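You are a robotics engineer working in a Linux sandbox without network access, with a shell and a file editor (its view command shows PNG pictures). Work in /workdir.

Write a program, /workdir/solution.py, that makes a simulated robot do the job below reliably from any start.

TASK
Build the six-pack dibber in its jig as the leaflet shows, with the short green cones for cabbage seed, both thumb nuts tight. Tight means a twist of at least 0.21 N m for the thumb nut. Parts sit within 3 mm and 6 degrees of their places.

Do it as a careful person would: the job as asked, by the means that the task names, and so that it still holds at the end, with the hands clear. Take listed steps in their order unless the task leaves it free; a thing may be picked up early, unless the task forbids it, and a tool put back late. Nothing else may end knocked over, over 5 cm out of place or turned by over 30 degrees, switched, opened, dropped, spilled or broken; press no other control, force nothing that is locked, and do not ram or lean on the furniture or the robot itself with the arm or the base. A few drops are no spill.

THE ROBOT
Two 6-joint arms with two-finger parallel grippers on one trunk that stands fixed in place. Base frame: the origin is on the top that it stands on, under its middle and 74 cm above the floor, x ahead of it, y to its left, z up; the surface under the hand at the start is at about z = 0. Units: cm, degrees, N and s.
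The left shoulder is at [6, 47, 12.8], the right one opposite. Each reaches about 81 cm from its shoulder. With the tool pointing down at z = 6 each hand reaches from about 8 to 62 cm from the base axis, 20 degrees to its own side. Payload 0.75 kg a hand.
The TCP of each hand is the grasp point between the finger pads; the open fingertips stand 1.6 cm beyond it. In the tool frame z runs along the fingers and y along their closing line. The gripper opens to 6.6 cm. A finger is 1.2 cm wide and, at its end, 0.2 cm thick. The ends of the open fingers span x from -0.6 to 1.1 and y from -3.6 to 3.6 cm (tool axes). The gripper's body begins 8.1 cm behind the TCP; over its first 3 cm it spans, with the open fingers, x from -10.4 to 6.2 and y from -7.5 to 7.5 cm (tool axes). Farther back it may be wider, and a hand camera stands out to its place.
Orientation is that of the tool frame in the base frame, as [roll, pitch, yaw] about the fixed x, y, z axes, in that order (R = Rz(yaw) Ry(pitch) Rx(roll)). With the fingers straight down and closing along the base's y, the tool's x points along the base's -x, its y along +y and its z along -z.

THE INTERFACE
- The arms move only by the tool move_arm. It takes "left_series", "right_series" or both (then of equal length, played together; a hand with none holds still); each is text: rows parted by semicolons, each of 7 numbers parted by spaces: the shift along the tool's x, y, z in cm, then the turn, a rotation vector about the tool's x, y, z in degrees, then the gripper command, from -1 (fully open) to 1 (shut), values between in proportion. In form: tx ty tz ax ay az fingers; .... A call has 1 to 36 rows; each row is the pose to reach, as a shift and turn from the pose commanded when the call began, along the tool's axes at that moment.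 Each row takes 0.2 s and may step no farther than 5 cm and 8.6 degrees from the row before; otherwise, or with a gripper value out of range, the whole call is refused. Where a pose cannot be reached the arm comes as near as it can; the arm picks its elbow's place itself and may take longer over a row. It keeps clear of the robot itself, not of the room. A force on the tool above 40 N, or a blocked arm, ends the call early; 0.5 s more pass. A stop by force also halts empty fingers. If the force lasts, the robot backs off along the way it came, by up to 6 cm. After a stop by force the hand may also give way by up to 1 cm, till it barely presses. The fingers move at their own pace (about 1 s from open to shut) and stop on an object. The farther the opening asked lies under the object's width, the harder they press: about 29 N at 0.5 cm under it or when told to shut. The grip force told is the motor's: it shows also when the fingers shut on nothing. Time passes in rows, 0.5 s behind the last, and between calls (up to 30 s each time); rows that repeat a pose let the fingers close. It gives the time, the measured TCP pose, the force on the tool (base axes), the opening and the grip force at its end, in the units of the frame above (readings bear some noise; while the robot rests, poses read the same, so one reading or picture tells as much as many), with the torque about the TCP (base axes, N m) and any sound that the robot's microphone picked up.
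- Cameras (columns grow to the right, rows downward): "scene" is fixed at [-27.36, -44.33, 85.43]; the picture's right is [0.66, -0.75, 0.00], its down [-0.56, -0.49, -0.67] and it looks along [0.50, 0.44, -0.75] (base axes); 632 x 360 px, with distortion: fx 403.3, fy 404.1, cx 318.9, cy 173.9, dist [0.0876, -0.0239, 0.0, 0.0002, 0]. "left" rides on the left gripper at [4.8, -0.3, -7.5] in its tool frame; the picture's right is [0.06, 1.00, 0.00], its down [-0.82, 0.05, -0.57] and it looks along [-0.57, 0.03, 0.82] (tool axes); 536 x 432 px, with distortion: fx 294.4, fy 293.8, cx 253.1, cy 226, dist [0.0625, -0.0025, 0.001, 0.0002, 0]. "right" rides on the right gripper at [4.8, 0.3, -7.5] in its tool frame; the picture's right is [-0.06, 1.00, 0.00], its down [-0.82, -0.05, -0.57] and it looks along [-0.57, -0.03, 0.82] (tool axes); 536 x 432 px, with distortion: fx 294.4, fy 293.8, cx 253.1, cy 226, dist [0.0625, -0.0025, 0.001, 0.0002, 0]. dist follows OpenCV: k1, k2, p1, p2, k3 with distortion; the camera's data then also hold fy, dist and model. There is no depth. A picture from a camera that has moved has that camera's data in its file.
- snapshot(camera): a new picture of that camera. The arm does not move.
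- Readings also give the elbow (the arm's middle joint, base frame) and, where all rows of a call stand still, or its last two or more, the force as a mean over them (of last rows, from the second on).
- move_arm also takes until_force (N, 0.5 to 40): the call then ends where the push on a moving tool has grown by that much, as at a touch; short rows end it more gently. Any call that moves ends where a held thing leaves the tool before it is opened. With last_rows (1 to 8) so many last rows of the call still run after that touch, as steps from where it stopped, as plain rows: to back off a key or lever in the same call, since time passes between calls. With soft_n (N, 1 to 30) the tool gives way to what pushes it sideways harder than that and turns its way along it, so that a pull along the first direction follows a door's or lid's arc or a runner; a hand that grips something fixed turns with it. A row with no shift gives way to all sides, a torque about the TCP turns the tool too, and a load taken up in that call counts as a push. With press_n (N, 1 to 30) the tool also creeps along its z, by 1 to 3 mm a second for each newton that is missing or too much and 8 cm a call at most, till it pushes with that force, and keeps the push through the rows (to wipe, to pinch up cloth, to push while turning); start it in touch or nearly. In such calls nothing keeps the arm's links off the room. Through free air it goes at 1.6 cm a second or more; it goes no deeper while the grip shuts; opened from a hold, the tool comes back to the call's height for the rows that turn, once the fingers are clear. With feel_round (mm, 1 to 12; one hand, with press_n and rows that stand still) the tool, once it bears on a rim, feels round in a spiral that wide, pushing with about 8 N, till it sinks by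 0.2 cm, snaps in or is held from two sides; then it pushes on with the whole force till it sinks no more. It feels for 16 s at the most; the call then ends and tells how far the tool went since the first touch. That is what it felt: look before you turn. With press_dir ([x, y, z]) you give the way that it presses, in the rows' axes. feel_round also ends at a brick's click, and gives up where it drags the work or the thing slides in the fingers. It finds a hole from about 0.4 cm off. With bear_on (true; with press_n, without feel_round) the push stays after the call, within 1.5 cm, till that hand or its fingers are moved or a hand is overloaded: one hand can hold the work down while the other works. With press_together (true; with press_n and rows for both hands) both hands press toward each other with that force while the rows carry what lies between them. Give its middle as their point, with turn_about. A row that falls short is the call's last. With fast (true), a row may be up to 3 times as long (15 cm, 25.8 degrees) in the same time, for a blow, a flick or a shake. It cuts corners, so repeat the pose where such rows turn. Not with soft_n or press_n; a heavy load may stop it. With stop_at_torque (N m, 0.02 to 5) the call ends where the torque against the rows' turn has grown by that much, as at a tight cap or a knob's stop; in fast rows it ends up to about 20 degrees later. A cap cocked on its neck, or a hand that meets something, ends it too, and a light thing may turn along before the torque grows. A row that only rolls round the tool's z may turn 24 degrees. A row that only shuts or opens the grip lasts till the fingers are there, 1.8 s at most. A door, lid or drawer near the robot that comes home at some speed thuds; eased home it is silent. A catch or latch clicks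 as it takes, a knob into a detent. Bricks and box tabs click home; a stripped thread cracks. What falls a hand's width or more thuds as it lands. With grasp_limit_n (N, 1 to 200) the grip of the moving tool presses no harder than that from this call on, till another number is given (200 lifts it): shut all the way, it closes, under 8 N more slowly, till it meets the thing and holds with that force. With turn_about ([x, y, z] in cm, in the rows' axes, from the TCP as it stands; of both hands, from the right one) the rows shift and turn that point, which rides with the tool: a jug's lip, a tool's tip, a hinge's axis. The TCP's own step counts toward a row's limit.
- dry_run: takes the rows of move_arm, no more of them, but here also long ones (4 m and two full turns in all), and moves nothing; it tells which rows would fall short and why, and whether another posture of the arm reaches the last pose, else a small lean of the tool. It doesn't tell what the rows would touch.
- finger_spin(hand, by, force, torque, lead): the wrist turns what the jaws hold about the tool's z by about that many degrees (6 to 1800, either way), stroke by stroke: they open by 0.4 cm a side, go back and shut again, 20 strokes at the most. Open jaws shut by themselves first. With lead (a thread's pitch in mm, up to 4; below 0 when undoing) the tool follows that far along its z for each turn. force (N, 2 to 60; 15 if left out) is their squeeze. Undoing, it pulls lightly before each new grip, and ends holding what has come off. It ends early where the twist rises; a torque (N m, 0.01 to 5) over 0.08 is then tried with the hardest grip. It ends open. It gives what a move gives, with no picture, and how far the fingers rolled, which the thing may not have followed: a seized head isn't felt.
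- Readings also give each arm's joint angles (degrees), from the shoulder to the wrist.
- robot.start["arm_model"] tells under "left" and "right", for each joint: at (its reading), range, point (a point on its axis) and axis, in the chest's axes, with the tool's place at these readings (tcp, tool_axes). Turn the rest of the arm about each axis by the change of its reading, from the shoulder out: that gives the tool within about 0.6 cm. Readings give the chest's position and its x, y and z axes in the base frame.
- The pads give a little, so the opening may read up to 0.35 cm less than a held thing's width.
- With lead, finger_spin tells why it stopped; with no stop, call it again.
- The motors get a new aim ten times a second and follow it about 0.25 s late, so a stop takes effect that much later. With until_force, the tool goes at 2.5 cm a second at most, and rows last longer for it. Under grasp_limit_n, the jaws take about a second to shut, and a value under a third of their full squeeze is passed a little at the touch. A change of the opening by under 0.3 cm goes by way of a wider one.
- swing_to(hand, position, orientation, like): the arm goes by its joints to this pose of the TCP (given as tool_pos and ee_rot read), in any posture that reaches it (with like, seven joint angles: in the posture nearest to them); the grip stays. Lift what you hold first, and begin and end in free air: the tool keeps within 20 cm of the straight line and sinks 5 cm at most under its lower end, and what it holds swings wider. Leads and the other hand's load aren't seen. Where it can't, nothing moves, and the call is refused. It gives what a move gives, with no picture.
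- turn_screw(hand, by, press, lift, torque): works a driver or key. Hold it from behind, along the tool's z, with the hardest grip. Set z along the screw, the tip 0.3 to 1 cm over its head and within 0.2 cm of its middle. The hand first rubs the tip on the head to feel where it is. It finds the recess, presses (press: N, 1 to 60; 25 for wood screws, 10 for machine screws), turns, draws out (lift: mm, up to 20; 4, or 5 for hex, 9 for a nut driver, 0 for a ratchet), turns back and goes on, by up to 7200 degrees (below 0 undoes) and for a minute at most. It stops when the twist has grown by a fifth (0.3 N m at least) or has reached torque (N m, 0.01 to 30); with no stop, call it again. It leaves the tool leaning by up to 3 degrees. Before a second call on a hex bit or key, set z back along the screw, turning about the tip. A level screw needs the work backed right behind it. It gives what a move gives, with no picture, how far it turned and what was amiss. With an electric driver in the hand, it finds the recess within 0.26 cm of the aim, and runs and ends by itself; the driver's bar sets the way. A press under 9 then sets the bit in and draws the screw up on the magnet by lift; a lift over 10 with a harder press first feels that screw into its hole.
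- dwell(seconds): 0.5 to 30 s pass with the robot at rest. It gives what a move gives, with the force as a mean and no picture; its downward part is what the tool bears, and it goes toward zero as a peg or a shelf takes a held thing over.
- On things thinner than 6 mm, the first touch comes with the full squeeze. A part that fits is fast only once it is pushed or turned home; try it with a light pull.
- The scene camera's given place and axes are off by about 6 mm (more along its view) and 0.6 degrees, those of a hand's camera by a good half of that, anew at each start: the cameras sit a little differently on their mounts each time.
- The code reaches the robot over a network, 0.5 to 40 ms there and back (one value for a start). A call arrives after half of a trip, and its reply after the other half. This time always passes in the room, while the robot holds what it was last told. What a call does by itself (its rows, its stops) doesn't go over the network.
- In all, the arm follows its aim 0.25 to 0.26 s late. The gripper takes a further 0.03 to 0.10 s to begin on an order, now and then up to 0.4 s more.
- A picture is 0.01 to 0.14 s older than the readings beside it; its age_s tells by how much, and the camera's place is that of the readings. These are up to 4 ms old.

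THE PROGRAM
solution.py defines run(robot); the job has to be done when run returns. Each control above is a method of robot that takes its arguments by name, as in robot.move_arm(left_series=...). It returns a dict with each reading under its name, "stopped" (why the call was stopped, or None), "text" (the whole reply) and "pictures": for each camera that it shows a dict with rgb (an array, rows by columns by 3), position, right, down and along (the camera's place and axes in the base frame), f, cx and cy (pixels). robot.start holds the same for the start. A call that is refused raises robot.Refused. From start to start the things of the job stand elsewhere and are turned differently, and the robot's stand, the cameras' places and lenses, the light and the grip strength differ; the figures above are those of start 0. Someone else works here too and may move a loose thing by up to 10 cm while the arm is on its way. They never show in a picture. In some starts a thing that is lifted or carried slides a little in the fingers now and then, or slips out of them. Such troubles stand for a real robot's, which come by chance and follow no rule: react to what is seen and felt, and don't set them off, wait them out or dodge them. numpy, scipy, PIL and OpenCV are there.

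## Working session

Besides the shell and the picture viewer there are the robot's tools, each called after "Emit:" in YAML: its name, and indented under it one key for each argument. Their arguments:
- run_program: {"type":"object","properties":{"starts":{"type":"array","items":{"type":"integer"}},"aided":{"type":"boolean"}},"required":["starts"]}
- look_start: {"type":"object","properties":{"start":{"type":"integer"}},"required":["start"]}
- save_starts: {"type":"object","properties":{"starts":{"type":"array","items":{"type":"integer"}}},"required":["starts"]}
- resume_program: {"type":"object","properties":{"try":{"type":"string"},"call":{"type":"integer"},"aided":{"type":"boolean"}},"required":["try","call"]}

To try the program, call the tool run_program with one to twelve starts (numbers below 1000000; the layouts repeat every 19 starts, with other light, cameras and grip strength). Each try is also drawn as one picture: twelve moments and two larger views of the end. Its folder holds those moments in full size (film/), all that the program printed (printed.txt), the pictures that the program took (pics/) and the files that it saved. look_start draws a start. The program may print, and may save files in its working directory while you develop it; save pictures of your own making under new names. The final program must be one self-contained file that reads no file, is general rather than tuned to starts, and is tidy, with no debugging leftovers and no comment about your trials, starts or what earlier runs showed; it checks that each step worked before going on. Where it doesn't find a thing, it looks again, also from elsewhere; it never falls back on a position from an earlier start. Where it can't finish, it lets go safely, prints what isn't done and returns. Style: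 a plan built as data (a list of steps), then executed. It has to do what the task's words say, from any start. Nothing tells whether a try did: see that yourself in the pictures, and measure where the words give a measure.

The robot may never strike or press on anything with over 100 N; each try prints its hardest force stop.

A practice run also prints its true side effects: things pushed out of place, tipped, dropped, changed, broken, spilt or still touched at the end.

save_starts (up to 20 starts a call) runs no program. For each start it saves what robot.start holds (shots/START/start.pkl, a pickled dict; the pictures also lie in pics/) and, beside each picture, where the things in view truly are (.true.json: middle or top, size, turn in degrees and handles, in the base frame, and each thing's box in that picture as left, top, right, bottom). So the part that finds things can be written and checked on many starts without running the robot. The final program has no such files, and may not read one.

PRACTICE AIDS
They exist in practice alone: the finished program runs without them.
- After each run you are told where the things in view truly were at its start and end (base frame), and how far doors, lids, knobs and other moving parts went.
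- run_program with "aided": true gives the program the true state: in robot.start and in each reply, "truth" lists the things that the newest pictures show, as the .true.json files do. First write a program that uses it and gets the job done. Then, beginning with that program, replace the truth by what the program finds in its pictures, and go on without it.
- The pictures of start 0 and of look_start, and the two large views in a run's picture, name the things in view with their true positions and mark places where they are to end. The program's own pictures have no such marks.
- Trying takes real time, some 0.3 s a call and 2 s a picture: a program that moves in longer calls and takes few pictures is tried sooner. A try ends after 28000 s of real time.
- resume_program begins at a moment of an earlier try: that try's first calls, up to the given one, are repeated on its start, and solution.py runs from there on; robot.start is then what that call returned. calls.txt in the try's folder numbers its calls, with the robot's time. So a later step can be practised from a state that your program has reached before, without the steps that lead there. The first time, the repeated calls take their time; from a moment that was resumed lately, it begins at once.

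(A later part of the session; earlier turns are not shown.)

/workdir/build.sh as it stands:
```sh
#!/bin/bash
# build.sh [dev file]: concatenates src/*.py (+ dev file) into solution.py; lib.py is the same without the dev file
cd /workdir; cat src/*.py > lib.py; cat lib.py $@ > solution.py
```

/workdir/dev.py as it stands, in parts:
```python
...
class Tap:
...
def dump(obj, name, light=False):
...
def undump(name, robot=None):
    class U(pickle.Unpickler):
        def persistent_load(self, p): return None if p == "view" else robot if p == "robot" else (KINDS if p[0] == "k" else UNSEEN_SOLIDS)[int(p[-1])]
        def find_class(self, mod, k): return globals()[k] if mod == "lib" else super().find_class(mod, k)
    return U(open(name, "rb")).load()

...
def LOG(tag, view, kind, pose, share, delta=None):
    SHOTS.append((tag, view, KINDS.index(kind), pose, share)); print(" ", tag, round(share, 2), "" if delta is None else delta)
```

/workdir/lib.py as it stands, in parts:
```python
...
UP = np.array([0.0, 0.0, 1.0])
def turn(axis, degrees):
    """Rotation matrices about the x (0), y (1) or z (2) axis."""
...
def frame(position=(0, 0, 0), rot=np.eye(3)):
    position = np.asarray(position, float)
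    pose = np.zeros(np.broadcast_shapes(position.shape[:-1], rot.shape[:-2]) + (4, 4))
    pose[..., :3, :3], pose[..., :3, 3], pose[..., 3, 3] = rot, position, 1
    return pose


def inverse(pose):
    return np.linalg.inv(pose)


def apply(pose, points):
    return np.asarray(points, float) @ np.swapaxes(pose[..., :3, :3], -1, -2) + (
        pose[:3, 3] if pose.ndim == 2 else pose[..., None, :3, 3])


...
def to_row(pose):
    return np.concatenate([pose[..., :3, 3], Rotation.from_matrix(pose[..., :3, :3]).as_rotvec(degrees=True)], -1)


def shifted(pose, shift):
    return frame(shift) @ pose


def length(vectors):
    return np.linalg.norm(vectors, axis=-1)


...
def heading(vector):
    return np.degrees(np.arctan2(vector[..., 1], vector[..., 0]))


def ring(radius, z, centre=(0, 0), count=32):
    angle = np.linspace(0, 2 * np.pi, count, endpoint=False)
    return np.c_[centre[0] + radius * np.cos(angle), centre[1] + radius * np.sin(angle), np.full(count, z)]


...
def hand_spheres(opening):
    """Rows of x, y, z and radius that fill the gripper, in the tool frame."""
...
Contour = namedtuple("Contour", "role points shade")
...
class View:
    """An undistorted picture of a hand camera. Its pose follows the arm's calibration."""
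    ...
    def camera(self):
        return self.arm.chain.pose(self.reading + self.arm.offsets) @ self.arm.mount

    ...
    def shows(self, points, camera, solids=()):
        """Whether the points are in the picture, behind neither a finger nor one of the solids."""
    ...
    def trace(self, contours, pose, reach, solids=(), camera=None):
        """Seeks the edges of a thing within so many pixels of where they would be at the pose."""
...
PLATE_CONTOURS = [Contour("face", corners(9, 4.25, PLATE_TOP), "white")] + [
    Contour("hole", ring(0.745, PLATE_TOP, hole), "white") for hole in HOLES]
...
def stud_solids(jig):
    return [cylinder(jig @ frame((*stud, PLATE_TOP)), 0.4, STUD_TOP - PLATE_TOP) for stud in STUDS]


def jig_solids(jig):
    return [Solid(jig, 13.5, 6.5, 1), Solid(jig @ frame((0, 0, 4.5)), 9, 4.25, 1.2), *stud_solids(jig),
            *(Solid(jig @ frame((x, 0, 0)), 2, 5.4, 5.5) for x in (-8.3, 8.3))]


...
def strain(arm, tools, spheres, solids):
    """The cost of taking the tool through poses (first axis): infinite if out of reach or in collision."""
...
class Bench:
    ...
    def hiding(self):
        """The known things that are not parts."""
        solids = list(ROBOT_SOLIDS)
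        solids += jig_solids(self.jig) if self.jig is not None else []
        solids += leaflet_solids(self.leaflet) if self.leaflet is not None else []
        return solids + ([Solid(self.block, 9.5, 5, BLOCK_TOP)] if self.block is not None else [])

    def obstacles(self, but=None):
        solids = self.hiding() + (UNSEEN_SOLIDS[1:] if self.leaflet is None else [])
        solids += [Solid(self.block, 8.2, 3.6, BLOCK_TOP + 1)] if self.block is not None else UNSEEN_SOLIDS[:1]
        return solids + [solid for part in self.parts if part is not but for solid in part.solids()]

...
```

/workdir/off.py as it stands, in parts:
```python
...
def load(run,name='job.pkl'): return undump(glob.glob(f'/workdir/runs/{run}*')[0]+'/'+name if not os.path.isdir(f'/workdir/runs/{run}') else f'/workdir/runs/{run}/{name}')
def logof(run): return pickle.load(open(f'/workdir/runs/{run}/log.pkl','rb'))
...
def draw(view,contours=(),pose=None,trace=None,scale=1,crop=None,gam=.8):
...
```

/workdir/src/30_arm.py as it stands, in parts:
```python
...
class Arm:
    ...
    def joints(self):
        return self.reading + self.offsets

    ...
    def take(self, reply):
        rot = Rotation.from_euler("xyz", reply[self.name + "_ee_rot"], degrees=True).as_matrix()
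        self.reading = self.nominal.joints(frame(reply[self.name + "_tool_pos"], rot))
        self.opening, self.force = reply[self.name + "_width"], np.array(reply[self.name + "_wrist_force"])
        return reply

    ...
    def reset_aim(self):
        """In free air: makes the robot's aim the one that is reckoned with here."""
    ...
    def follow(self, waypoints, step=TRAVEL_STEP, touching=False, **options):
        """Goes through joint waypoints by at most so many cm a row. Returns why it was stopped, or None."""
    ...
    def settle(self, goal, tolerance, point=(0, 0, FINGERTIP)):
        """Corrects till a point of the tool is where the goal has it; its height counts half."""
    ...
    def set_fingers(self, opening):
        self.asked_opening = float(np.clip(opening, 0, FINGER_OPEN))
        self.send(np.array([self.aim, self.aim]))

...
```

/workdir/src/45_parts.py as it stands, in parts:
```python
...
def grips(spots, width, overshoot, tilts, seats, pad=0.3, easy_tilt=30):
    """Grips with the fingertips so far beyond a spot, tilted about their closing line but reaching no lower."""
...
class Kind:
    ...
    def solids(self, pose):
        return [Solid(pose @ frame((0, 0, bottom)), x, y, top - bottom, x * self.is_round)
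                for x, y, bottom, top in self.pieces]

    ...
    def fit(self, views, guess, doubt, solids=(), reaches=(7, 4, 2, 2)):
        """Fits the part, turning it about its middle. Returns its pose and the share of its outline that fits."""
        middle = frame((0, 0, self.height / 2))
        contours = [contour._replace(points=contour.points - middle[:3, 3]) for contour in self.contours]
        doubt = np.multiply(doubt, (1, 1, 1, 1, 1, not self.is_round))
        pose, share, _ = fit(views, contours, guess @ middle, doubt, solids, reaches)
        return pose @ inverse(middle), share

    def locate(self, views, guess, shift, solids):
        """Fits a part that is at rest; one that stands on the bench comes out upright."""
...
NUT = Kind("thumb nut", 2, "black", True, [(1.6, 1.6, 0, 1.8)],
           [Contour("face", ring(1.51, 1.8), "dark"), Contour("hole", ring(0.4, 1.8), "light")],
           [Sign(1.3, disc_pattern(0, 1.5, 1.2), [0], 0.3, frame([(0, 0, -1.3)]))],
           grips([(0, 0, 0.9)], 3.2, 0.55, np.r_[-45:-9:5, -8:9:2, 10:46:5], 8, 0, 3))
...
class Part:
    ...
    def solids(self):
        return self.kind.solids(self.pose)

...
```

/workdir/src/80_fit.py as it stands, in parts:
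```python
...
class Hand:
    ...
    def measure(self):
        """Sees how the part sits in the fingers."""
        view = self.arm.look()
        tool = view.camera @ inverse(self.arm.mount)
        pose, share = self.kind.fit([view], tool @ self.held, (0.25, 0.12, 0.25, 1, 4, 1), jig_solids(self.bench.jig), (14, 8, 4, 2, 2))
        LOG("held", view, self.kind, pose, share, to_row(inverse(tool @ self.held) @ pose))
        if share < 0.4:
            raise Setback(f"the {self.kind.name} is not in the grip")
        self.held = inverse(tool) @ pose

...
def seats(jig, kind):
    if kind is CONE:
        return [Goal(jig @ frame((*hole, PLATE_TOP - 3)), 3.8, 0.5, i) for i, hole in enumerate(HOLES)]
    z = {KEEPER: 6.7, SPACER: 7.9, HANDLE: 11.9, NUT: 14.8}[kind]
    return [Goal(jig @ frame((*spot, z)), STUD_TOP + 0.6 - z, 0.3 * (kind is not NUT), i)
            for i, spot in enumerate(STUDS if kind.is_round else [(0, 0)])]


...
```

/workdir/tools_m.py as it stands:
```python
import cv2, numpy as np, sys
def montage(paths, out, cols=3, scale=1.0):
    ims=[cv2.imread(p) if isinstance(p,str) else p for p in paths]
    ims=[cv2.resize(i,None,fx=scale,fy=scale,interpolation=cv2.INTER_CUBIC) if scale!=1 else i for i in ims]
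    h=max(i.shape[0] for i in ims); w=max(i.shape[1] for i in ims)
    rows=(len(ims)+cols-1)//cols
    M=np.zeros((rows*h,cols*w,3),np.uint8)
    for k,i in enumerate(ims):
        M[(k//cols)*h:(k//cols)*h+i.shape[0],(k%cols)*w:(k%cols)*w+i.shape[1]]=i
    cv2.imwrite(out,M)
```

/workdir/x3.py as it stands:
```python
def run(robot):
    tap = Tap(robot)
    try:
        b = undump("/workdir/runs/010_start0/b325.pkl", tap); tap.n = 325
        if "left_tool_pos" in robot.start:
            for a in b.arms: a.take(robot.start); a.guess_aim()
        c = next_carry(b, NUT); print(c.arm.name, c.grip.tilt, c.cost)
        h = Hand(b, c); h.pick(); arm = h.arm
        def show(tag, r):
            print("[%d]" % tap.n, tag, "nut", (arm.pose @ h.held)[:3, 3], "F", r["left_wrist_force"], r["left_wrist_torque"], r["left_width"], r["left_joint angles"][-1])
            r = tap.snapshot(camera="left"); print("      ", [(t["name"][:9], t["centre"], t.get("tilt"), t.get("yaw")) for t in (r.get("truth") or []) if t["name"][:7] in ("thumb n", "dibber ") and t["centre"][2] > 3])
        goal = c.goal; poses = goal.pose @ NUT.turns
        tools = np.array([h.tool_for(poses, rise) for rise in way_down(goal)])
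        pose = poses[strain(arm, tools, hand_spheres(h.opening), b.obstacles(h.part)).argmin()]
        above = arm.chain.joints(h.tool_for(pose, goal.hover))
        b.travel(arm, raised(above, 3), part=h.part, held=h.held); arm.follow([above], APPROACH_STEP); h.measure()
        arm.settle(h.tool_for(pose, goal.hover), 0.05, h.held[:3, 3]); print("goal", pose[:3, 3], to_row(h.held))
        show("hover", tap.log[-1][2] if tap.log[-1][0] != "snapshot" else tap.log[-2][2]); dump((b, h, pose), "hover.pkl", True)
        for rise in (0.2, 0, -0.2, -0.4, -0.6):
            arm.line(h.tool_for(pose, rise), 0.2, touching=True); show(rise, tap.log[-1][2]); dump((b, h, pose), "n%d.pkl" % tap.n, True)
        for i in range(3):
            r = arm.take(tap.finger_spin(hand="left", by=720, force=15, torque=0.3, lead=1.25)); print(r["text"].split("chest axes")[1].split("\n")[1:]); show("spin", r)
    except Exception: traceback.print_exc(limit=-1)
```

View /workdir/v.png

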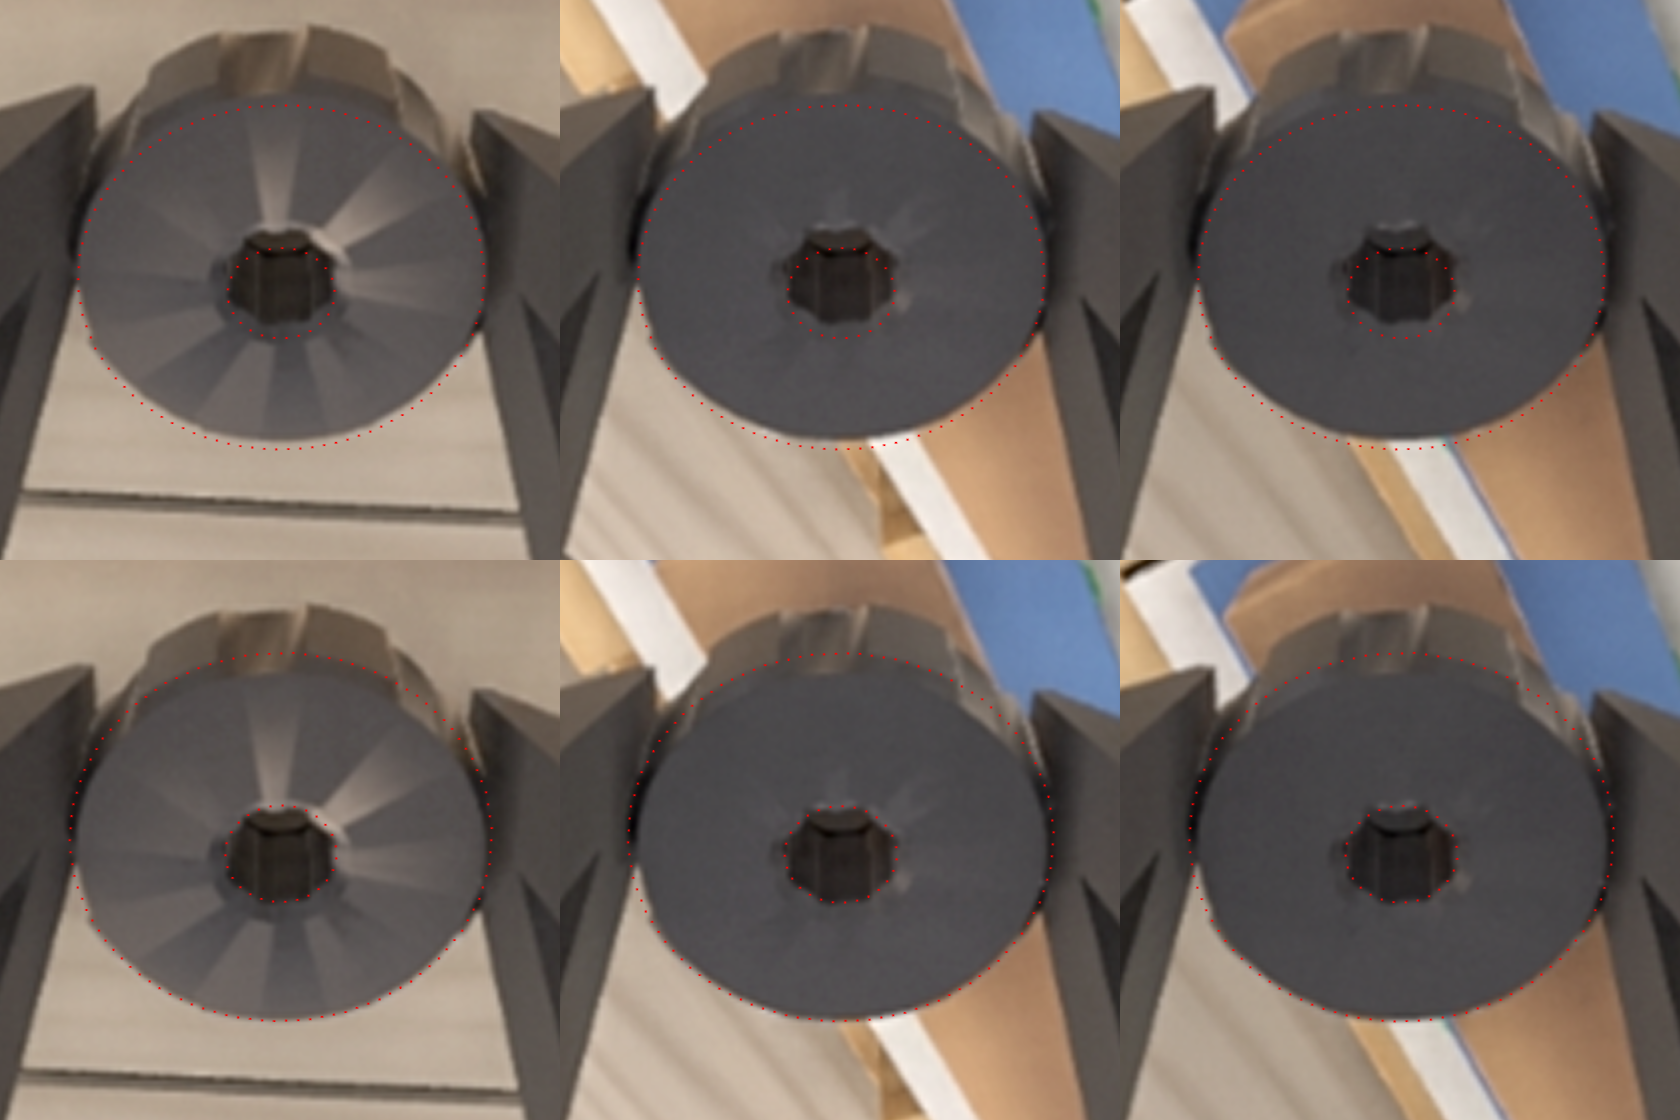

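```bash
cd /workdir && python - <<'EOF'
s=open('src/45_parts.py').read()
s=s.replace("""[Contour("face", ring(1.51, 1.8), "dark"), Contour("hole", ring(0.4, 1.8), "light")]""","""[Contour("body", np.r_[ring(1.56, 0.65), ring(1.53, 1.75)], "dark"), Contour("hole", ring(0.39, 1.8), "light")]""")
open('src/45_parts.py','w').write(s)
EOF
cat > t25.py <<'EOF'
from off import *
b,h,pose=load('016_start0','hover.pkl'); arm=h.arm
def pic(f):
    d=json.load(open(f[:-4]+'.json')); d['rgb']=cv2.imread(f)[...,::-1].copy(); return d
F=sorted(glob.glob('runs/016_start0/pics/*_left.png'))
arm.opening=3.07
V=[View(arm,pic(f)) for f in F[1:9]]
held=inverse(NUT.grips[len(NUT.grips)//2].tool)
ims=[]
for v in V:
    tool=v.camera@inverse(arm.mount)
    p,s=NUT.fit([v],tool@held,(0.15,0.1,0.03,.3,.3,1),(),(14,8,4,2,2)); q,s2=NUT.fit([v],p,(0.25,0.12,0.25,1,4,1),(),(8,4,2,2))
    print(round(s,2),to_row(inverse(tool@held)@p),round(s2,2),to_row(inverse(tool@held)@q))
    sol=stud_solids(b.jig)+[s for q in b.parts if q is not h.part for s in q.solids()]+NUT.solids(p)
    j,s,(t,)=fit([v],PLATE_CONTOURS,b.jig,(.15,.15,0,0,0,.7),sol); print('   plate',round(s,2),t.sought,j[:2,3],apply(j,(7.4,0,0)),'nut',p[:3,3])
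    if len(ims)<3: ims.append(draw(v,PLATE_CONTOURS,j))
cv2.imwrite('v.png',np.hstack(ims))
b,S=load('010_start0')
for p in b.parts:
  if p.kind is NUT:
    g=frame((21.32,5.74,0)) if p.pose[1,3]>0 else p.pose
    near=sorted((v for v in b.views if v.shows(g[None,:3,3]+UP,v.camera,b.hiding())[0]),key=lambda v:length(v.camera[:3,3]-g[:3,3]))[:8]
    for sh in ('dark','black'):
        NUT.contours[0]=NUT.contours[0]._replace(shade=sh)
        q,s=NUT.locate(near,g,.5,b.hiding()); print(sh,q[:3,3],s, [ (lambda r:(r[0][:3,3],round(r[1],2)))(NUT.fit([x[1]],g,(.4,.4,.06,0,0,0))) for x in S if x[0]=='before' and x[2]==4 and p.pose[1,3]>0])
EOF
python t25.py
```

```text
0.67 [-0.1  -0.01  0.04 -0.02 -0.28 -0.  ] 0.73 [ 0.02 -0.01 -0.03 -0.16 -4.42  0.  ]
   plate 0.0 0 [30.46 -5.02] [30.42  2.38  0.  ] nut [21.36  5.95  3.07]
0.57 [-0.06 -0.   -0.    0.02 -0.14  0.  ] 0.74 [-0.06 -0.    0.05  0.22 -3.52 -0.  ]
   plate 0.99 120 [30.42 -5.09] [30.37  2.31  0.  ] nut [30.3   2.01 15.68]
0.56 [-0.06 -0.   -0.   -0.02 -0.13  0.  ] 0.75 [-0.06 -0.    0.05  0.05 -3.28  0.  ]
   plate 1.0 120 [30.39 -5.03] [30.34  2.37  0.  ] nut [30.2   2.2  14.84]
0.58 [-0.06 -0.01 -0.    0.03 -0.16 -0.  ] 0.74 [-0.05 -0.    0.05  0.29 -3.83 -0.  ]
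   plate 1.0 123 [30.38 -5.06] [30.33  2.34  0.  ] nut [30.26  2.02 14.78]
0.58 [-0.06 -0.   -0.   -0.04 -0.11 -0.  ] 0.76 [-0.04 -0.01  0.05 -0.04 -5.07  0.  ]
   plate 0.99 121 [30.41 -5.06] [30.36  2.34  0.  ] nut [30.29  2.02 14.74]
0.57 [-0.07 -0.01  0.01  0.   -0.11 -0.  ] 0.74 [-0.03 -0.01  0.04  0.13 -5.13  0.  ]
   plate 0.99 121 [30.4  -5.05] [30.35  2.35  0.  ] nut [30.28  2.05 14.75]
0.6 [-0.05 -0.   -0.   -0.   -0.07 -0.  ] 0.73 [-0.03 -0.01  0.04  0.15 -5.22  0.  ]
   plate 0.99 122 [30.42 -5.04] [30.36  2.36  0.  ] nut [30.29  2.03 14.72]
0.57 [-0.06 -0.    0.   -0.   -0.09  0.  ] 0.74 [-0.03 -0.01  0.05  0.11 -5.09  0.  ]
   plate 1.0 123 [30.42 -5.03] [30.37  2.37  0.  ] nut [30.3   2.03 14.71]Traceback (most recent call last):
  File "/workdir/t25.py", line 22, in <module>
    near=sorted((v for v in b.views if v.shows(g[None,:3,3]+UP,v.camera,b.hiding())[0]),key=lambda v:length(v.camera[:3,3]-g[:3,3]))[:8]
         ~~~~~~^^^^^^^^^^^^^^^^^^^^^^^^^^^^^^^^^^^^^^^^^^^^^^^^^^^^^^^^^^^^^^^^^^^^^^^^^^^^^^^^^^^^^^^^^^^^^^^^^^^^^^^^^^^^^^^^^^^^^
  File "/workdir/t25.py", line 22, in <genexpr>
    near=sorted((v for v in b.views if v.shows(g[None,:3,3]+UP,v.camera,b.hiding())[0]),key=lambda v:length(v.camera[:3,3]-g[:3,3]))[:8]
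                                       ^^^^^^^
AttributeError: 'NoneType' object has no attribute 'shows'
```

```bash
cd /workdir && python - <<'EOF'
s=open('src/80_fit.py').read()
a=s.index('        pose, share = self.kind.fit([view], tool @ self.held'); b=s.index('        LOG("held"')
s=s[:a]+"""        pose, share = self.kind.fit([view], tool @ self.held, (0.15, 0.1, 0.02, 0.2, 0.2, 0.7), jig_solids(self.bench.jig), (12, 7, 4, 2))
        self.part.pose = pose
        solids = stud_solids(self.bench.jig) + [solid for part in self.bench.parts for solid in part.solids()]
        jig, seen, (trace,) = fit([view], PLATE_CONTOURS, self.bench.jig, (0.15, 0.15, 0, 0, 0, 0.5), solids)
        if seen > 0.7 and trace.sought > 60:
            self.bench.jig = jig
"""+s[b:]
open('src/80_fit.py','w').write(s)
s=open('x3.py').read()
s=s.replace("""        pose = poses[strain(arm, tools, hand_spheres(h.opening), b.obstacles(h.part)).argmin()]
""","""        k = (strain(arm, tools, hand_spheres(h.opening), b.obstacles(h.part)) + abs(arm.chain.joints(tools[0])[:, 5] - 60)).argmin(); pose = poses[k]
""").replace("""h.measure()
        arm.settle""","""h.measure()
        pose = seats(b.jig, NUT)[goal.seat].pose @ NUT.turns[k]
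        arm.settle""").replace("(0.2, 0, -0.2, -0.4, -0.6)","(0.1, -0.2, -0.5)").replace("range(3)","range(4)")
open('x3.py','w').write(s)
EOF
./build.sh dev.py x3.py
```

```text
(no output)
```

Emit:
resume_program:
  try: "010_start0"
  call: 325
  aided: true

```text
start 0: the program ran to its end; ended at 730 s after 33 calls; force stops 0; side effects: none; picture: runs/017_start0/film.png
truly, at the start (base frame, cm): short cone middle [36.1, 30.1, 2.0], turned -71.0 degrees; short cone middle [40.2, 24.2, 2.0], turned -161.0 degrees; short cone middle [33.1, 21.9, 2.0], turned 97.0 degrees; short cone middle [17.5, 12.7, 2.0], turned 64.0 degrees; short cone middle [12.2, 14.4, 2.0], turned -66.0 degrees; short cone middle [29.9, -19.8, 2.0], turned 128.0 degrees; keeper plate middle [9.5, -20.3, 0.6], turned -106.0 degrees; dibber handle middle [21.2, -30.5, 1.0], turned -89.0 degrees; spacer middle [42.8, -13.6, 2.0], turned -144.0 degrees; spacer middle [39.2, -8.7, 2.0], turned -163.0 degrees; thumb nut middle [20.9, 5.8, 0.9], turned -173.0 degrees; thumb nut middle [13.1, -34.9, 0.9], turned 139.0 degrees; dibber plate middle [30.0, -5.0, 9.7], turned -90.0 degrees; long cone middle [23.8, 27.3, 4.1], turned -84.0 degrees; cone block middle [26.5, 25.3, 3.1], turned -84.0 degrees; long cone middle [28.1, 32.4, 4.1], turned -84.0 degrees
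truly, at the end (base frame, cm): short cone middle [27.9, -9.0, 4.7], turned -172.0 degrees; short cone middle [32.0, -0.8, 4.7], turned -166.0 degrees; keeper plate middle [30.0, -4.8, 7.3], turned -90.0 degrees; dibber handle middle [30.0, -4.9, 12.9], turned -90.0 degrees; spacer middle [29.9, 2.5, 9.9], turned -96.0 degrees; spacer middle [30.0, -12.3, 9.9], turned -66.0 degrees; thumb nut middle [30.0, 2.5, 15.4], turned -124.0 degrees; thumb nut middle [13.1, -34.9, 0.9], turned 139.0 degrees; dibber plate middle [30.0, -4.9, 9.7], turned -90.0 degrees; cone block middle [26.5, 25.3, 3.1], turned -84.0 degrees; long cone middle [23.8, 27.3, 4.1], turned -84.0 degrees; leaflet middle [56.7, -6.5, 13.3], turned -92.0 degrees; long cone middle [28.1, 32.4, 4.1], turned -84.0 degrees
ut [30.35  2.3  15.34] F [-5.7, 10.7, -4.8] [-0.27, 0.0, 0.04] 3.04 64.0
       [('dibber ha', [29.9, -5.2, 12.9], 0, -90.0), ('thumb nut', [29.9, 2.4, 16.2], 1, 7.0), ('dibber pl', [29.9, -5.1, 9.7], 0, -90.0)]
[345] 0.1 nut [30.38  2.35 14.77] F [8.8, -14.2, 3.2] [0.2, 0.12, 0.0] 3.04 64.0
       [('dibber ha', [30.0, -4.9, 12.9], 0, -89.0), ('thumb nut', [29.9, 2.4, 15.7], 1, 8.0), ('dibber pl', [30.0, -5.0, 9.7], 0, -90.0)]
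[347] -0.2 nut [30.39  2.31 14.77] F [8.1, -11.9, 3.4] [0.17, 0.15, 0.0] 3.04 64.1
       [('dibber ha', [30.0, -4.9, 12.9], 0, -89.0), ('thumb nut', [29.9, 2.4, 15.7], 1, 8.0), ('dibber pl', [30.0, -5.0, 9.7], 0, -90.0)]
[349] -0.5 nut [30.41  2.37 14.63] F [7.5, -12.2, 6.1] [0.45, 0.17, -0.03] 3.04 64.1
       [('dibber ha', [30.0, -5.0, 12.9], 0, -89.0), ('thumb nut', [29.9, 2.4, 15.5], 0, 8.0), ('dibber pl', [30.0, -5.0, 9.7], 0, -90.0)]
  [351] finger_spin: the arm has no room for the strokes []
['fingers rolled: 325.0', 'strokes: 6', 'stopped: the arm has no room for the strokes']
[351] spin nut [30.53  2.48 14.63] F [1.9, -4.3, 0.7] [-0.11, 0.22, 0.02] 3.12 -154.1
       [('dibber ha', [30.0, -4.9, 12.9], 0, -90.0), ('thumb nut', [30.0, 2.5, 15.4], 0, 49.0), ('dibber pl', [30.0, -4.9, 9.7], 0, -90.0)]
  [353] finger_spin: the arm has no room for the strokes []
['fingers rolled: 135.0', 'strokes: 5', 'stopped: the arm has no room for the strokes']
[353] spin nut [30.49  2.22 14.7 ] F [-2.5, 5.5, -0.4] [-0.39, 0.04, 0.03] 3.07 -175.1
       [('dibber ha', [29.9, -5.0, 12.9], 0, -90.0), ('thumb nut', [29.9, 2.3, 15.4], 0, -81.0), ('dibber pl', [29.9, -5.1, 9.7], 0, -90.0)]
  [355] finger_spin: the arm has no room for the strokes []
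['fingers rolled: 3.0', 'strokes: 3', 'stopped: the arm has no room for the strokes']
[355] spin nut [30.55  2.36 14.81] F [3.4, -6.9, 2.9] [0.27, 0.04, 0.04] 3.12 -164.7
       [('dibber ha', [30.0, -5.0, 12.9], 0, -90.0), ('thumb nut', [30.0, 2.4, 15.4], 0, -83.0), ('dibber pl', [30.0, -5.0, 9.7], 0, -90.0)]
  [357] finger_spin: the force on the tool changed by as much as was asked; the commanded pose is now the measured one []
['stopped: the force on the tool changed by as much as was asked; the commanded pose is now the measured one', 'fingers rolled: 43.0', 'strokes: 1']
[357] spin nut [30.51  2.41 18.77] F [-3.5, 7.3, -5.8] [-0.15, -0.16, 0.01] 6.6 -173.2
       [('dibber ha', [30.0, -4.9, 12.9], 0, -90.0), ('thumb nut', [30.0, 2.5, 15.4], 0, -124.0), ('dibber pl', [30.0, -4.9, 9.7], 0, -90.0)]
```

```bash
cd /workdir && head -14 runs/017_start0/printed.txt | cut -c1-260
```

```text
left 0 0.18008499514355547
  before 0.6 [-0.   -0.    0.04  0.    0.    0.  ]
  gripped 3.04 [ 0.17  0.06 -0.07 -0.25  0.25 -0.19]
  held 0.6 [ 0.02 -0.05  0.02 -0.02 -0.13 -0.  ]
  held 0.56 [-0.01 -0.01  0.01 -0.02 -0.13 -0.  ]
goal [30.33  2.32 14.8 ] [   0.17    0.      1.84   -0.29 -180.      0.33]
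[343] hover nut [30.35  2.3  15.34] F [-5.7, 10.7, -4.8] [-0.27, 0.0, 0.04] 3.04 64.0
       [('dibber ha', [29.9, -5.2, 12.9], 0, -90.0), ('thumb nut', [29.9, 2.4, 16.2], 1, 7.0), ('dibber pl', [29.9, -5.1, 9.7], 0, -90.0)]
[345] 0.1 nut [30.38  2.35 14.77] F [8.8, -14.2, 3.2] [0.2, 0.12, 0.0] 3.04 64.0
       [('dibber ha', [30.0, -4.9, 12.9], 0, -89.0), ('thumb nut', [29.9, 2.4, 15.7], 1, 8.0), ('dibber pl', [30.0, -5.0, 9.7], 0, -90.0)]
[347] -0.2 nut [30.39  2.31 14.77] F [8.1, -11.9, 3.4] [0.17, 0.15, 0.0] 3.04 64.1
       [('dibber ha', [30.0, -4.9, 12.9], 0, -89.0), ('thumb nut', [29.9, 2.4, 15.7], 1, 8.0), ('dibber pl', [30.0, -5.0, 9.7], 0, -90.0)]
[349] -0.5 nut [30.41  2.37 14.63] F [7.5, -12.2, 6.1] [0.45, 0.17, -0.03] 3.04 64.1
       [('dibber ha', [30.0, -5.0, 12.9], 0, -89.0), ('thumb nut', [29.9, 2.4, 15.5], 0, 8.0), ('dibber pl', [30.0, -5.0, 9.7], 0, -90.0)]
```

```bash
cd /workdir
ls runs/017_start0/*.pkl; cat > x6.py <<'EOF'
def run(robot):
    tap = Tap(robot)
    try:
        b, h, pose = undump("/workdir/runs/017_start0/n350.pkl", tap); tap.n = 349; arm = h.arm
        arm.take(robot.start)
        def show(tag, pic=True):
            r = [l for l in tap.log if l[0] != "snapshot"][-1][2]
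            print("[%d]" % tap.n, tag, arm.pose[:3, 3], "Fz", r["left_wrist_force"][2], "Tz", r["left_wrist_torque"][2], "w", r["left_width"], r["left_gripper_force"], "q6 %.1f" % arm.reading[5], end=" ")
            r = tap.snapshot(camera="left"); print([(t["centre"], t.get("tilt"), t.get("yaw")) for t in (r.get("truth") or []) if t["name"][:8] in ("thumb nu", "dibber p") and t["centre"][2] > 3])
        def arc(pose, held, angle):
            a = np.linspace(0, angle, int(abs(angle) / 10) + 2)[1:]
            return arm.chain.joints(pose @ frame(-a[:, None] * UP * 0.125 / 360, turn(2, -a)) @ inverse(held))
        print(arm.follow(arc(shifted(pose, -0.4 * UP), h.held, 220), touching=True, stop_at_torque=0.15)); show("first")
        z = 14.55; held = inverse(NUT.grips[len(NUT.grips) // 2].tool)
        for i in range(10):
            arm.set_fingers(4.4)
            j = arm.joints.copy(); j[5] = 150; start = arm.chain.pose(j)
            p = frame((*pose[:2, 3], z), turn(2, heading(-start[:3, 0])))
            arm.reset_aim(); arm.follow([arm.chain.joints(p @ inverse(held))]); arm.settle(p @ inverse(held), 0.07)
            arm.set_fingers(0)
            stopped = arm.follow(arc(p, held, 300), touching=True, stop_at_torque=0.15); show(i); z -= 0.125 * 300 / 360
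            if stopped: break
        dump((b, h, pose), "n%d.pkl" % tap.n, True)
    except Exception: traceback.print_exc(limit=-1)
EOF
./build.sh dev.py x6.py
```

```text
runs/017_start0/hover.pkl
runs/017_start0/n346.pkl
runs/017_start0/n348.pkl
runs/017_start0/n350.pkl
```

Emit:
resume_program:
  try: "017_start0"
  call: 349
  aided: true

```text
start 0: the program ran to its end; ended at 795 s after 80 calls; force stops 0; side effects: sd nut is still touched; picture: runs/018_start0/film.png
truly, at the start (base frame, cm): short cone middle [36.1, 30.1, 2.0], turned -71.0 degrees; short cone middle [40.2, 24.2, 2.0], turned -161.0 degrees; short cone middle [33.1, 21.9, 2.0], turned 97.0 degrees; short cone middle [17.5, 12.7, 2.0], turned 64.0 degrees; short cone middle [12.2, 14.4, 2.0], turned -66.0 degrees; short cone middle [29.9, -19.8, 2.0], turned 128.0 degrees; keeper plate middle [9.5, -20.3, 0.6], turned -106.0 degrees; dibber handle middle [21.2, -30.5, 1.0], turned -89.0 degrees; spacer middle [42.8, -13.6, 2.0], turned -144.0 degrees; spacer middle [39.2, -8.7, 2.0], turned -163.0 degrees; thumb nut middle [20.9, 5.8, 0.9], turned -173.0 degrees; thumb nut middle [13.1, -34.9, 0.9], turned 139.0 degrees; dibber plate middle [30.0, -5.0, 9.7], turned -90.0 degrees; long cone middle [23.8, 27.3, 4.1], turned -84.0 degrees; cone block middle [26.5, 25.3, 3.1], turned -84.0 degrees; long cone middle [28.1, 32.4, 4.1], turned -84.0 degrees
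truly, at the end (base frame, cm): short cone middle [27.8, -9.0, 4.7], turned -172.0 degrees; short cone middle [27.8, -0.9, 4.7], turned -61.0 degrees; keeper plate middle [29.9, -4.9, 7.4], turned -90.0 degrees; dibber handle middle [29.9, -4.8, 13.0], turned -90.0 degrees; spacer middle [29.9, 2.5, 9.8], turned -97.0 degrees; spacer middle [29.9, -12.3, 10.1], turned -66.0 degrees; thumb nut middle [29.9, 2.5, 14.7], turned -140.0 degrees; thumb nut middle [13.1, -34.9, 0.9], turned 139.0 degrees; dibber plate middle [29.9, -4.9, 9.7], turned -90.0 degrees; cone block middle [26.5, 25.3, 3.1], turned -84.0 degrees; long cone middle [23.8, 27.3, 4.1], turned -84.0 degrees; leaflet middle [56.7, -6.5, 13.3], turned -92.0 degrees; long cone middle [28.1, 32.4, 4.1], turned -84.0 degrees
None
[350] first [30.37  2.45 16.37] Fz -1.6 Tz 0.03 w 3.04 29.6 q6 -155.1 [([29.9, 2.4, 15.5], 0, 150.0), ([30.0, -5.0, 9.7], 0, -90.0)]
[362] 0 [30.54  2.34 16.39] Fz 4.1 Tz 0.08 w 3.07 29.0 q6 -146.9 [([30.0, 2.4, 15.4], 0, -149.0), ([30.0, -5.0, 9.7], 0, -90.0)]
[371] 1 [30.51  2.33 16.48] Fz -0.1 Tz 0.04 w 3.07 28.9 q6 -147.1 [([29.8, 2.5, 15.3], 0, -87.0), ([29.9, -4.9, 9.7], 0, -90.0)]
[380] 2 [30.58  2.35 16.08] Fz 0.9 Tz 0.04 w 3.02 28.9 q6 -146.5 [([29.9, 2.5, 15.2], 0, -22.0), ([29.9, -4.9, 9.7], 0, -90.0)]
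[392] 3 [30.44  2.41 15.79] Fz 3.4 Tz 0.04 w 2.99 29.1 q6 -146.1 [([29.9, 2.5, 15.0], 0, 43.0), ([29.9, -4.9, 9.7], 0, -90.0)]
[401] 4 [30.48  2.38 16.01] Fz -0.3 Tz 0.03 w 2.99 29.5 q6 -146.8 [([29.9, 2.4, 14.9], 0, 104.0), ([29.9, -5.0, 9.7], 0, -90.0)]
[410] 5 [30.52  2.34 16.08] Fz 4.4 Tz 0.05 w 2.99 28.5 q6 -146.9 [([30.0, 2.4, 14.8], 0, 164.0), ([29.9, -5.0, 9.7], 0, -90.0)]
[419] 6 [30.46  2.44 15.73] Fz 1.8 Tz 0.21 w 2.99 29.0 q6 -145.9 [([29.9, 2.5, 14.8], 0, -134.0), ([29.9, -4.9, 9.7], 0, -90.0)]
  [428] move_arm: stopped in row 3 (left hand): the torque grew by the amount asked; the commanded pose is now the measured one []
[428] 7 [30.46  2.34 15.85] Fz 7.5 Tz -0.18 w 3.02 29.3 q6 147.3 [([29.9, 2.5, 14.7], 0, -140.0), ([29.9, -4.9, 9.7], 0, -90.0)]
```

```bash
cd /workdir
ls runs/018_start0/*.pkl; cat > x7.py <<'EOF'
def run(robot):
    tap = Tap(robot)
    try:
        b, h, pose = undump("/workdir/runs/018_start0/n429.pkl", tap); tap.n = 428; arm = h.arm
        arm.take(robot.start)
        for i in range(26):
            r = arm.take(tap.move_arm(left_series="0 0 0 0 0 %g 1;0 0 0 0 0 %g 1" % ((3 if i < 14 else 10,) * 2)))
            print(i, "Fz", r["left_wrist_force"][2], "Tz", r["left_wrist_torque"][2], "w", r["left_width"], "q6 %.1f" % arm.reading[5], end=" ")
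            if i % 2: 
                r = tap.snapshot(camera="left"); print([(t["centre"][2], t.get("tilt"), t.get("yaw")) for t in (r.get("truth") or []) if t["name"][:8] in ("thumb nu", "dibber h") and t["centre"][2] > 3])
            else: print()
    except Exception: traceback.print_exc(limit=-1)
EOF
./build.sh dev.py x7.py
```

```text
runs/018_start0/n429.pkl
```

Emit:
resume_program:
  try: "018_start0"
  call: 428
  aided: true

```text
start 0: the program ran to its end; ended at 819 s after 39 calls; force stops 0; side effects: sd nut is still touched; picture: runs/019_start0/film.png
truly, at the start (base frame, cm): short cone middle [36.1, 30.1, 2.0], turned -71.0 degrees; short cone middle [40.2, 24.2, 2.0], turned -161.0 degrees; short cone middle [33.1, 21.9, 2.0], turned 97.0 degrees; short cone middle [17.5, 12.7, 2.0], turned 64.0 degrees; short cone middle [12.2, 14.4, 2.0], turned -66.0 degrees; short cone middle [29.9, -19.8, 2.0], turned 128.0 degrees; keeper plate middle [9.5, -20.3, 0.6], turned -106.0 degrees; dibber handle middle [21.2, -30.5, 1.0], turned -89.0 degrees; spacer middle [42.8, -13.6, 2.0], turned -144.0 degrees; spacer middle [39.2, -8.7, 2.0], turned -163.0 degrees; thumb nut middle [20.9, 5.8, 0.9], turned -173.0 degrees; thumb nut middle [13.1, -34.9, 0.9], turned 139.0 degrees; dibber plate middle [30.0, -5.0, 9.7], turned -90.0 degrees; long cone middle [23.8, 27.3, 4.1], turned -84.0 degrees; cone block middle [26.5, 25.3, 3.1], turned -84.0 degrees; long cone middle [28.1, 32.4, 4.1], turned -84.0 degrees
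truly, at the end (base frame, cm): short cone middle [28.0, -9.2, 6.2], turned -172.0 degrees; short cone middle [28.0, -1.1, 6.2], turned -62.0 degrees; short cone middle [28.1, -5.2, 6.2], turned -25.0 degrees; keeper plate middle [30.6, -5.1, 8.3], turned -90.0 degrees; dibber handle middle [32.0, -5.0, 13.8], turned -90.0 degrees; spacer middle [31.2, 2.3, 10.7], turned -96.0 degrees; spacer middle [31.3, -12.5, 11.0], turned -67.0 degrees; thumb nut middle [32.4, 2.3, 15.5], turned -126.0 degrees; thumb nut middle [13.1, -34.9, 0.9], turned 139.0 degrees; dibber plate middle [31.2, -5.1, 10.5], turned -90.0 degrees; cone block middle [26.5, 25.3, 3.1], turned -84.0 degrees; long cone middle [23.8, 27.3, 4.1], turned -84.0 degrees; leaflet middle [56.7, -6.5, 13.3], turned -92.0 degrees; long cone middle [28.1, 32.4, 4.1], turned -84.0 degrees
0 Fz 4.5 Tz 0.09 w 2.99 q6 146.0 
1 Fz 4.1 Tz 0.15 w 2.99 q6 144.1 [(13.0, 1, -90.0), (14.7, 0, -143.0)]
2 Fz 0.4 Tz 0.24 w 2.99 q6 141.1 
3 Fz 8.5 Tz 0.26 w 2.99 q6 138.1 [(13.0, 1, -90.0), (14.7, 0, -149.0)]
4 Fz -2.6 Tz 0.29 w 2.99 q6 135.3 
5 Fz -2.8 Tz 0.33 w 2.99 q6 132.8 [(13.0, 1, -90.0), (14.7, 0, -154.0)]
6 Fz 2.9 Tz 0.33 w 3.02 q6 129.5 
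7 Fz -2.2 Tz 0.35 w 3.02 q6 126.7 [(13.0, 1, -90.0), (14.7, 0, -160.0)]
8 Fz 2.7 Tz 0.29 w 3.02 q6 123.8 
9 Fz -1.1 Tz 0.32 w 3.02 q6 120.8 [(13.0, 1, -91.0), (14.7, 0, -165.0)]
10 Fz 2.0 Tz 0.35 w 3.02 q6 118.1 
11 Fz -1.5 Tz 0.39 w 3.02 q6 115.2 [(13.0, 1, -91.0), (14.7, 0, -171.0)]
12 Fz 3.2 Tz 0.38 w 3.02 q6 112.0 
13 Fz 0.0 Tz 0.43 w 3.02 q6 109.2 [(13.0, 1, -91.0), (14.7, 0, -176.0)]
14 Fz 5.8 Tz 0.4 w 3.04 q6 99.0 
15 Fz 7.2 Tz 0.21 w 2.96 q6 87.9 [(13.0, 2, -91.0), (14.7, 0, 178.0)]
16 Fz 3.2 Tz 0.27 w 2.91 q6 78.1 
17 Fz 0.9 Tz 0.04 w 2.68 q6 67.1 [(13.0, 2, -91.0), (14.8, 0, 176.0)]
18 Fz 4.4 Tz 0.45 w 2.6 q6 59.3 
19 Fz 5.9 Tz 0.06 w 2.08 q6 47.0 [(13.4, 7, -90.0), (15.1, 6, 178.0)]
20 Fz 11.1 Tz 0.08 w 1.35 q6 37.0 
  [460] move_arm: stopped in row 2 (left hand): the held thing left the tool; the commanded pose is now the measured one []
21 Fz 6.9 Tz 0.06 w 0.0 q6 28.0 [(13.7, 13, -90.0), (15.4, 12, -138.0)]
22 Fz 2.2 Tz 0.05 w 0.0 q6 18.3 
23 Fz 6.6 Tz 0.12 w 0.0 q6 8.6 [(13.7, 13, -90.0), (15.4, 13, -138.0)]
24 Fz 8.1 Tz 0.1 w 0.0 q6 -1.2 
25 Fz 4.4 Tz 0.06 w 0.0 q6 -11.5 [(13.8, 14, -90.0), (15.5, 14, -126.0)]
```

```bash
cd /workdir && head -8 runs/019_start0/printed.txt | cut -c1-260
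```

```text
0 Fz 4.5 Tz 0.09 w 2.99 q6 146.0 
1 Fz 4.1 Tz 0.15 w 2.99 q6 144.1 [(13.0, 1, -90.0), (14.7, 0, -143.0)]
2 Fz 0.4 Tz 0.24 w 2.99 q6 141.1 
3 Fz 8.5 Tz 0.26 w 2.99 q6 138.1 [(13.0, 1, -90.0), (14.7, 0, -149.0)]
4 Fz -2.6 Tz 0.29 w 2.99 q6 135.3 
5 Fz -2.8 Tz 0.33 w 2.99 q6 132.8 [(13.0, 1, -90.0), (14.7, 0, -154.0)]
6 Fz 2.9 Tz 0.33 w 3.02 q6 129.5 
7 Fz -2.2 Tz 0.35 w 3.02 q6 126.7 [(13.0, 1, -90.0), (14.7, 0, -160.0)]
```

```bash
cd /workdir
ls runs/*/log.pkl; cat > t26.py <<'EOF'
from off import *
for f in sorted(glob.glob('runs/*/log.pkl')):
    try: L=pickle.load(open(f,'rb'))
    except Exception as e: print(f,e); continue
    if not isinstance(L,list) or not L or not isinstance(L[0],tuple) or len(L[0])!=3: continue
    for s in ('left','right'):
        prev=None; d={1:[],-1:[],0:[]}; g=[]
        for n,k,o in L:
            if not isinstance(o,dict) or s+'_ee_rot' not in o: continue
            z=Rotation.from_euler('xyz',o[s+'_ee_rot'],degrees=True).as_matrix()[:,2]; t=-np.dot(z,o[s+'_wrist_torque']); q=o[s+'_joint angles'][-1]*(1 if s=='right' else -1)
            if prev is not None:
                if abs(q-prev[0])>20: d[int(np.sign(q-prev[0]))].append(t)
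                elif q==prev[0] and s+'_series' not in k: d[0].append((t-prev[1])/1.414)
            prev=q,t; g.append(o[s+'_gripper_force'])
        if d[1] and d[-1]: print(f[5:16],s,{k:(len(v),round(np.mean(v),3),round(np.std(v),3)) for k,v in d.items() if v},max(g))
L=logof('010_start0'); print([o['text'] for n,k,o in L if n=='move_arm'][3])
EOF
python t26.py | cut -c1-250 | sed 's/np.float64//g'
```

```text
runs/002_start0/log.pkl
runs/003_start0/log.pkl
runs/003_start10/log.pkl
runs/003_start13/log.pkl
runs/004_start13/log.pkl
runs/005_start13/log.pkl
runs/005_start19/log.pkl
runs/005_start8/log.pkl
runs/007_start3/log.pkl
runs/007_start8/log.pkl
runs/008_start0/log.pkl
runs/009_start0/log.pkl
runs/010_start0/log.pkl
runs/013_start0/log.pkl
007_start3/ left {1: (8, (0.018), (0.047)), -1: (4, (0.001), (0.049)), 0: (20, (0.001), (0.025))} 0.2
007_start3/ right {1: (6, (0.005), (0.04)), -1: (7, (-0.022), (0.034)), 0: (19, (-0.0), (0.028))} 0.2
007_start8/ left {1: (7, (-0.002), (0.034)), -1: (4, (-0.0), (0.021)), 0: (19, (0.0), (0.018))} 0.2
007_start8/ right {1: (5, (-0.002), (0.033)), -1: (9, (-0.007), (0.028)), 0: (19, (0.0), (0.02))} 0.3
008_start0/ left {1: (12, (0.005), (0.03)), -1: (11, (0.017), (0.038)), 0: (46, (-0.001), (0.025))} 29.7
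008_start0/ right {1: (7, (-0.002), (0.036)), -1: (10, (-0.007), (0.052)), 0: (100, (-0.0), (0.022))} 29.5
009_start0/ left {1: (11, (-0.006), (0.038)), -1: (11, (0.008), (0.035)), 0: (35, (0.0), (0.014))} 29.8
009_start0/ right {1: (6, (0.01), (0.03)), -1: (9, (-0.001), (0.039)), 0: (108, (-0.001), (0.019))} 29.5
010_start0/ left {1: (2, (-0.01), (0.007)), -1: (3, (0.007), (0.005)), 0: (77, (-0.0), (0.017))} 29.6
010_start0/ right {1: (3, (0.002), (0.039)), -1: (3, (-0.026), (0.038)), 0: (26, (0.002), (0.02))} 29.7
013_start0/ left {1: (5, (-0.006), (0.014)), -1: (7, (-0.037), (0.025)), 0: (11, (0.006), (0.022))} 0.2
013_start0/ right {1: (4, (0.035), (0.027)), -1: (4, (-0.016), (0.012)), 0: (16, (-0.0), (0.017))} 0.2
t: 363.7
left_tool_pos: [33.88, 22.06, 4.32]
left_ee_rot: [178.4, -30.8, -176.9]
left_wrist_force: [-0.5, 0.6, 3.5]
left_wrist_torque: [0.06, -0.07, -0.03]
left_width: 3.12
left_gripper_force: 0.0
left_joint angles: [33.2, 28.4, 0.0, 91.3, 16.3, 87.0, 31.1]
left_elbow: [22.3, 36.31, 36.4]
right_tool_pos: [27.32, -46.14, 32.94]
right_ee_rot: [175.5, -1.3, -179.1]
right_wrist_force: [0.3, 0.2, 0.4]
right_wrist_torque: [0.02, 0.01, -0.02]
right_width: 3.12
right_gripper_force: 0.1
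right_joint angles: [-1.8, -23.3, 0.0, 93.6, 4.7, 111.3, -1.0]
right_elbow: [-0.39, -46.79, 42.7]
left joints allow a turn about the tool's z of: [200.0, -140.0]
chest position: [-0.0, 0.01, 12.81]
chest axes: [[1.0, 0.0, 0.0], [0.0, 1.0, 0.0], [0.0, 0.0, 1.0]]
```

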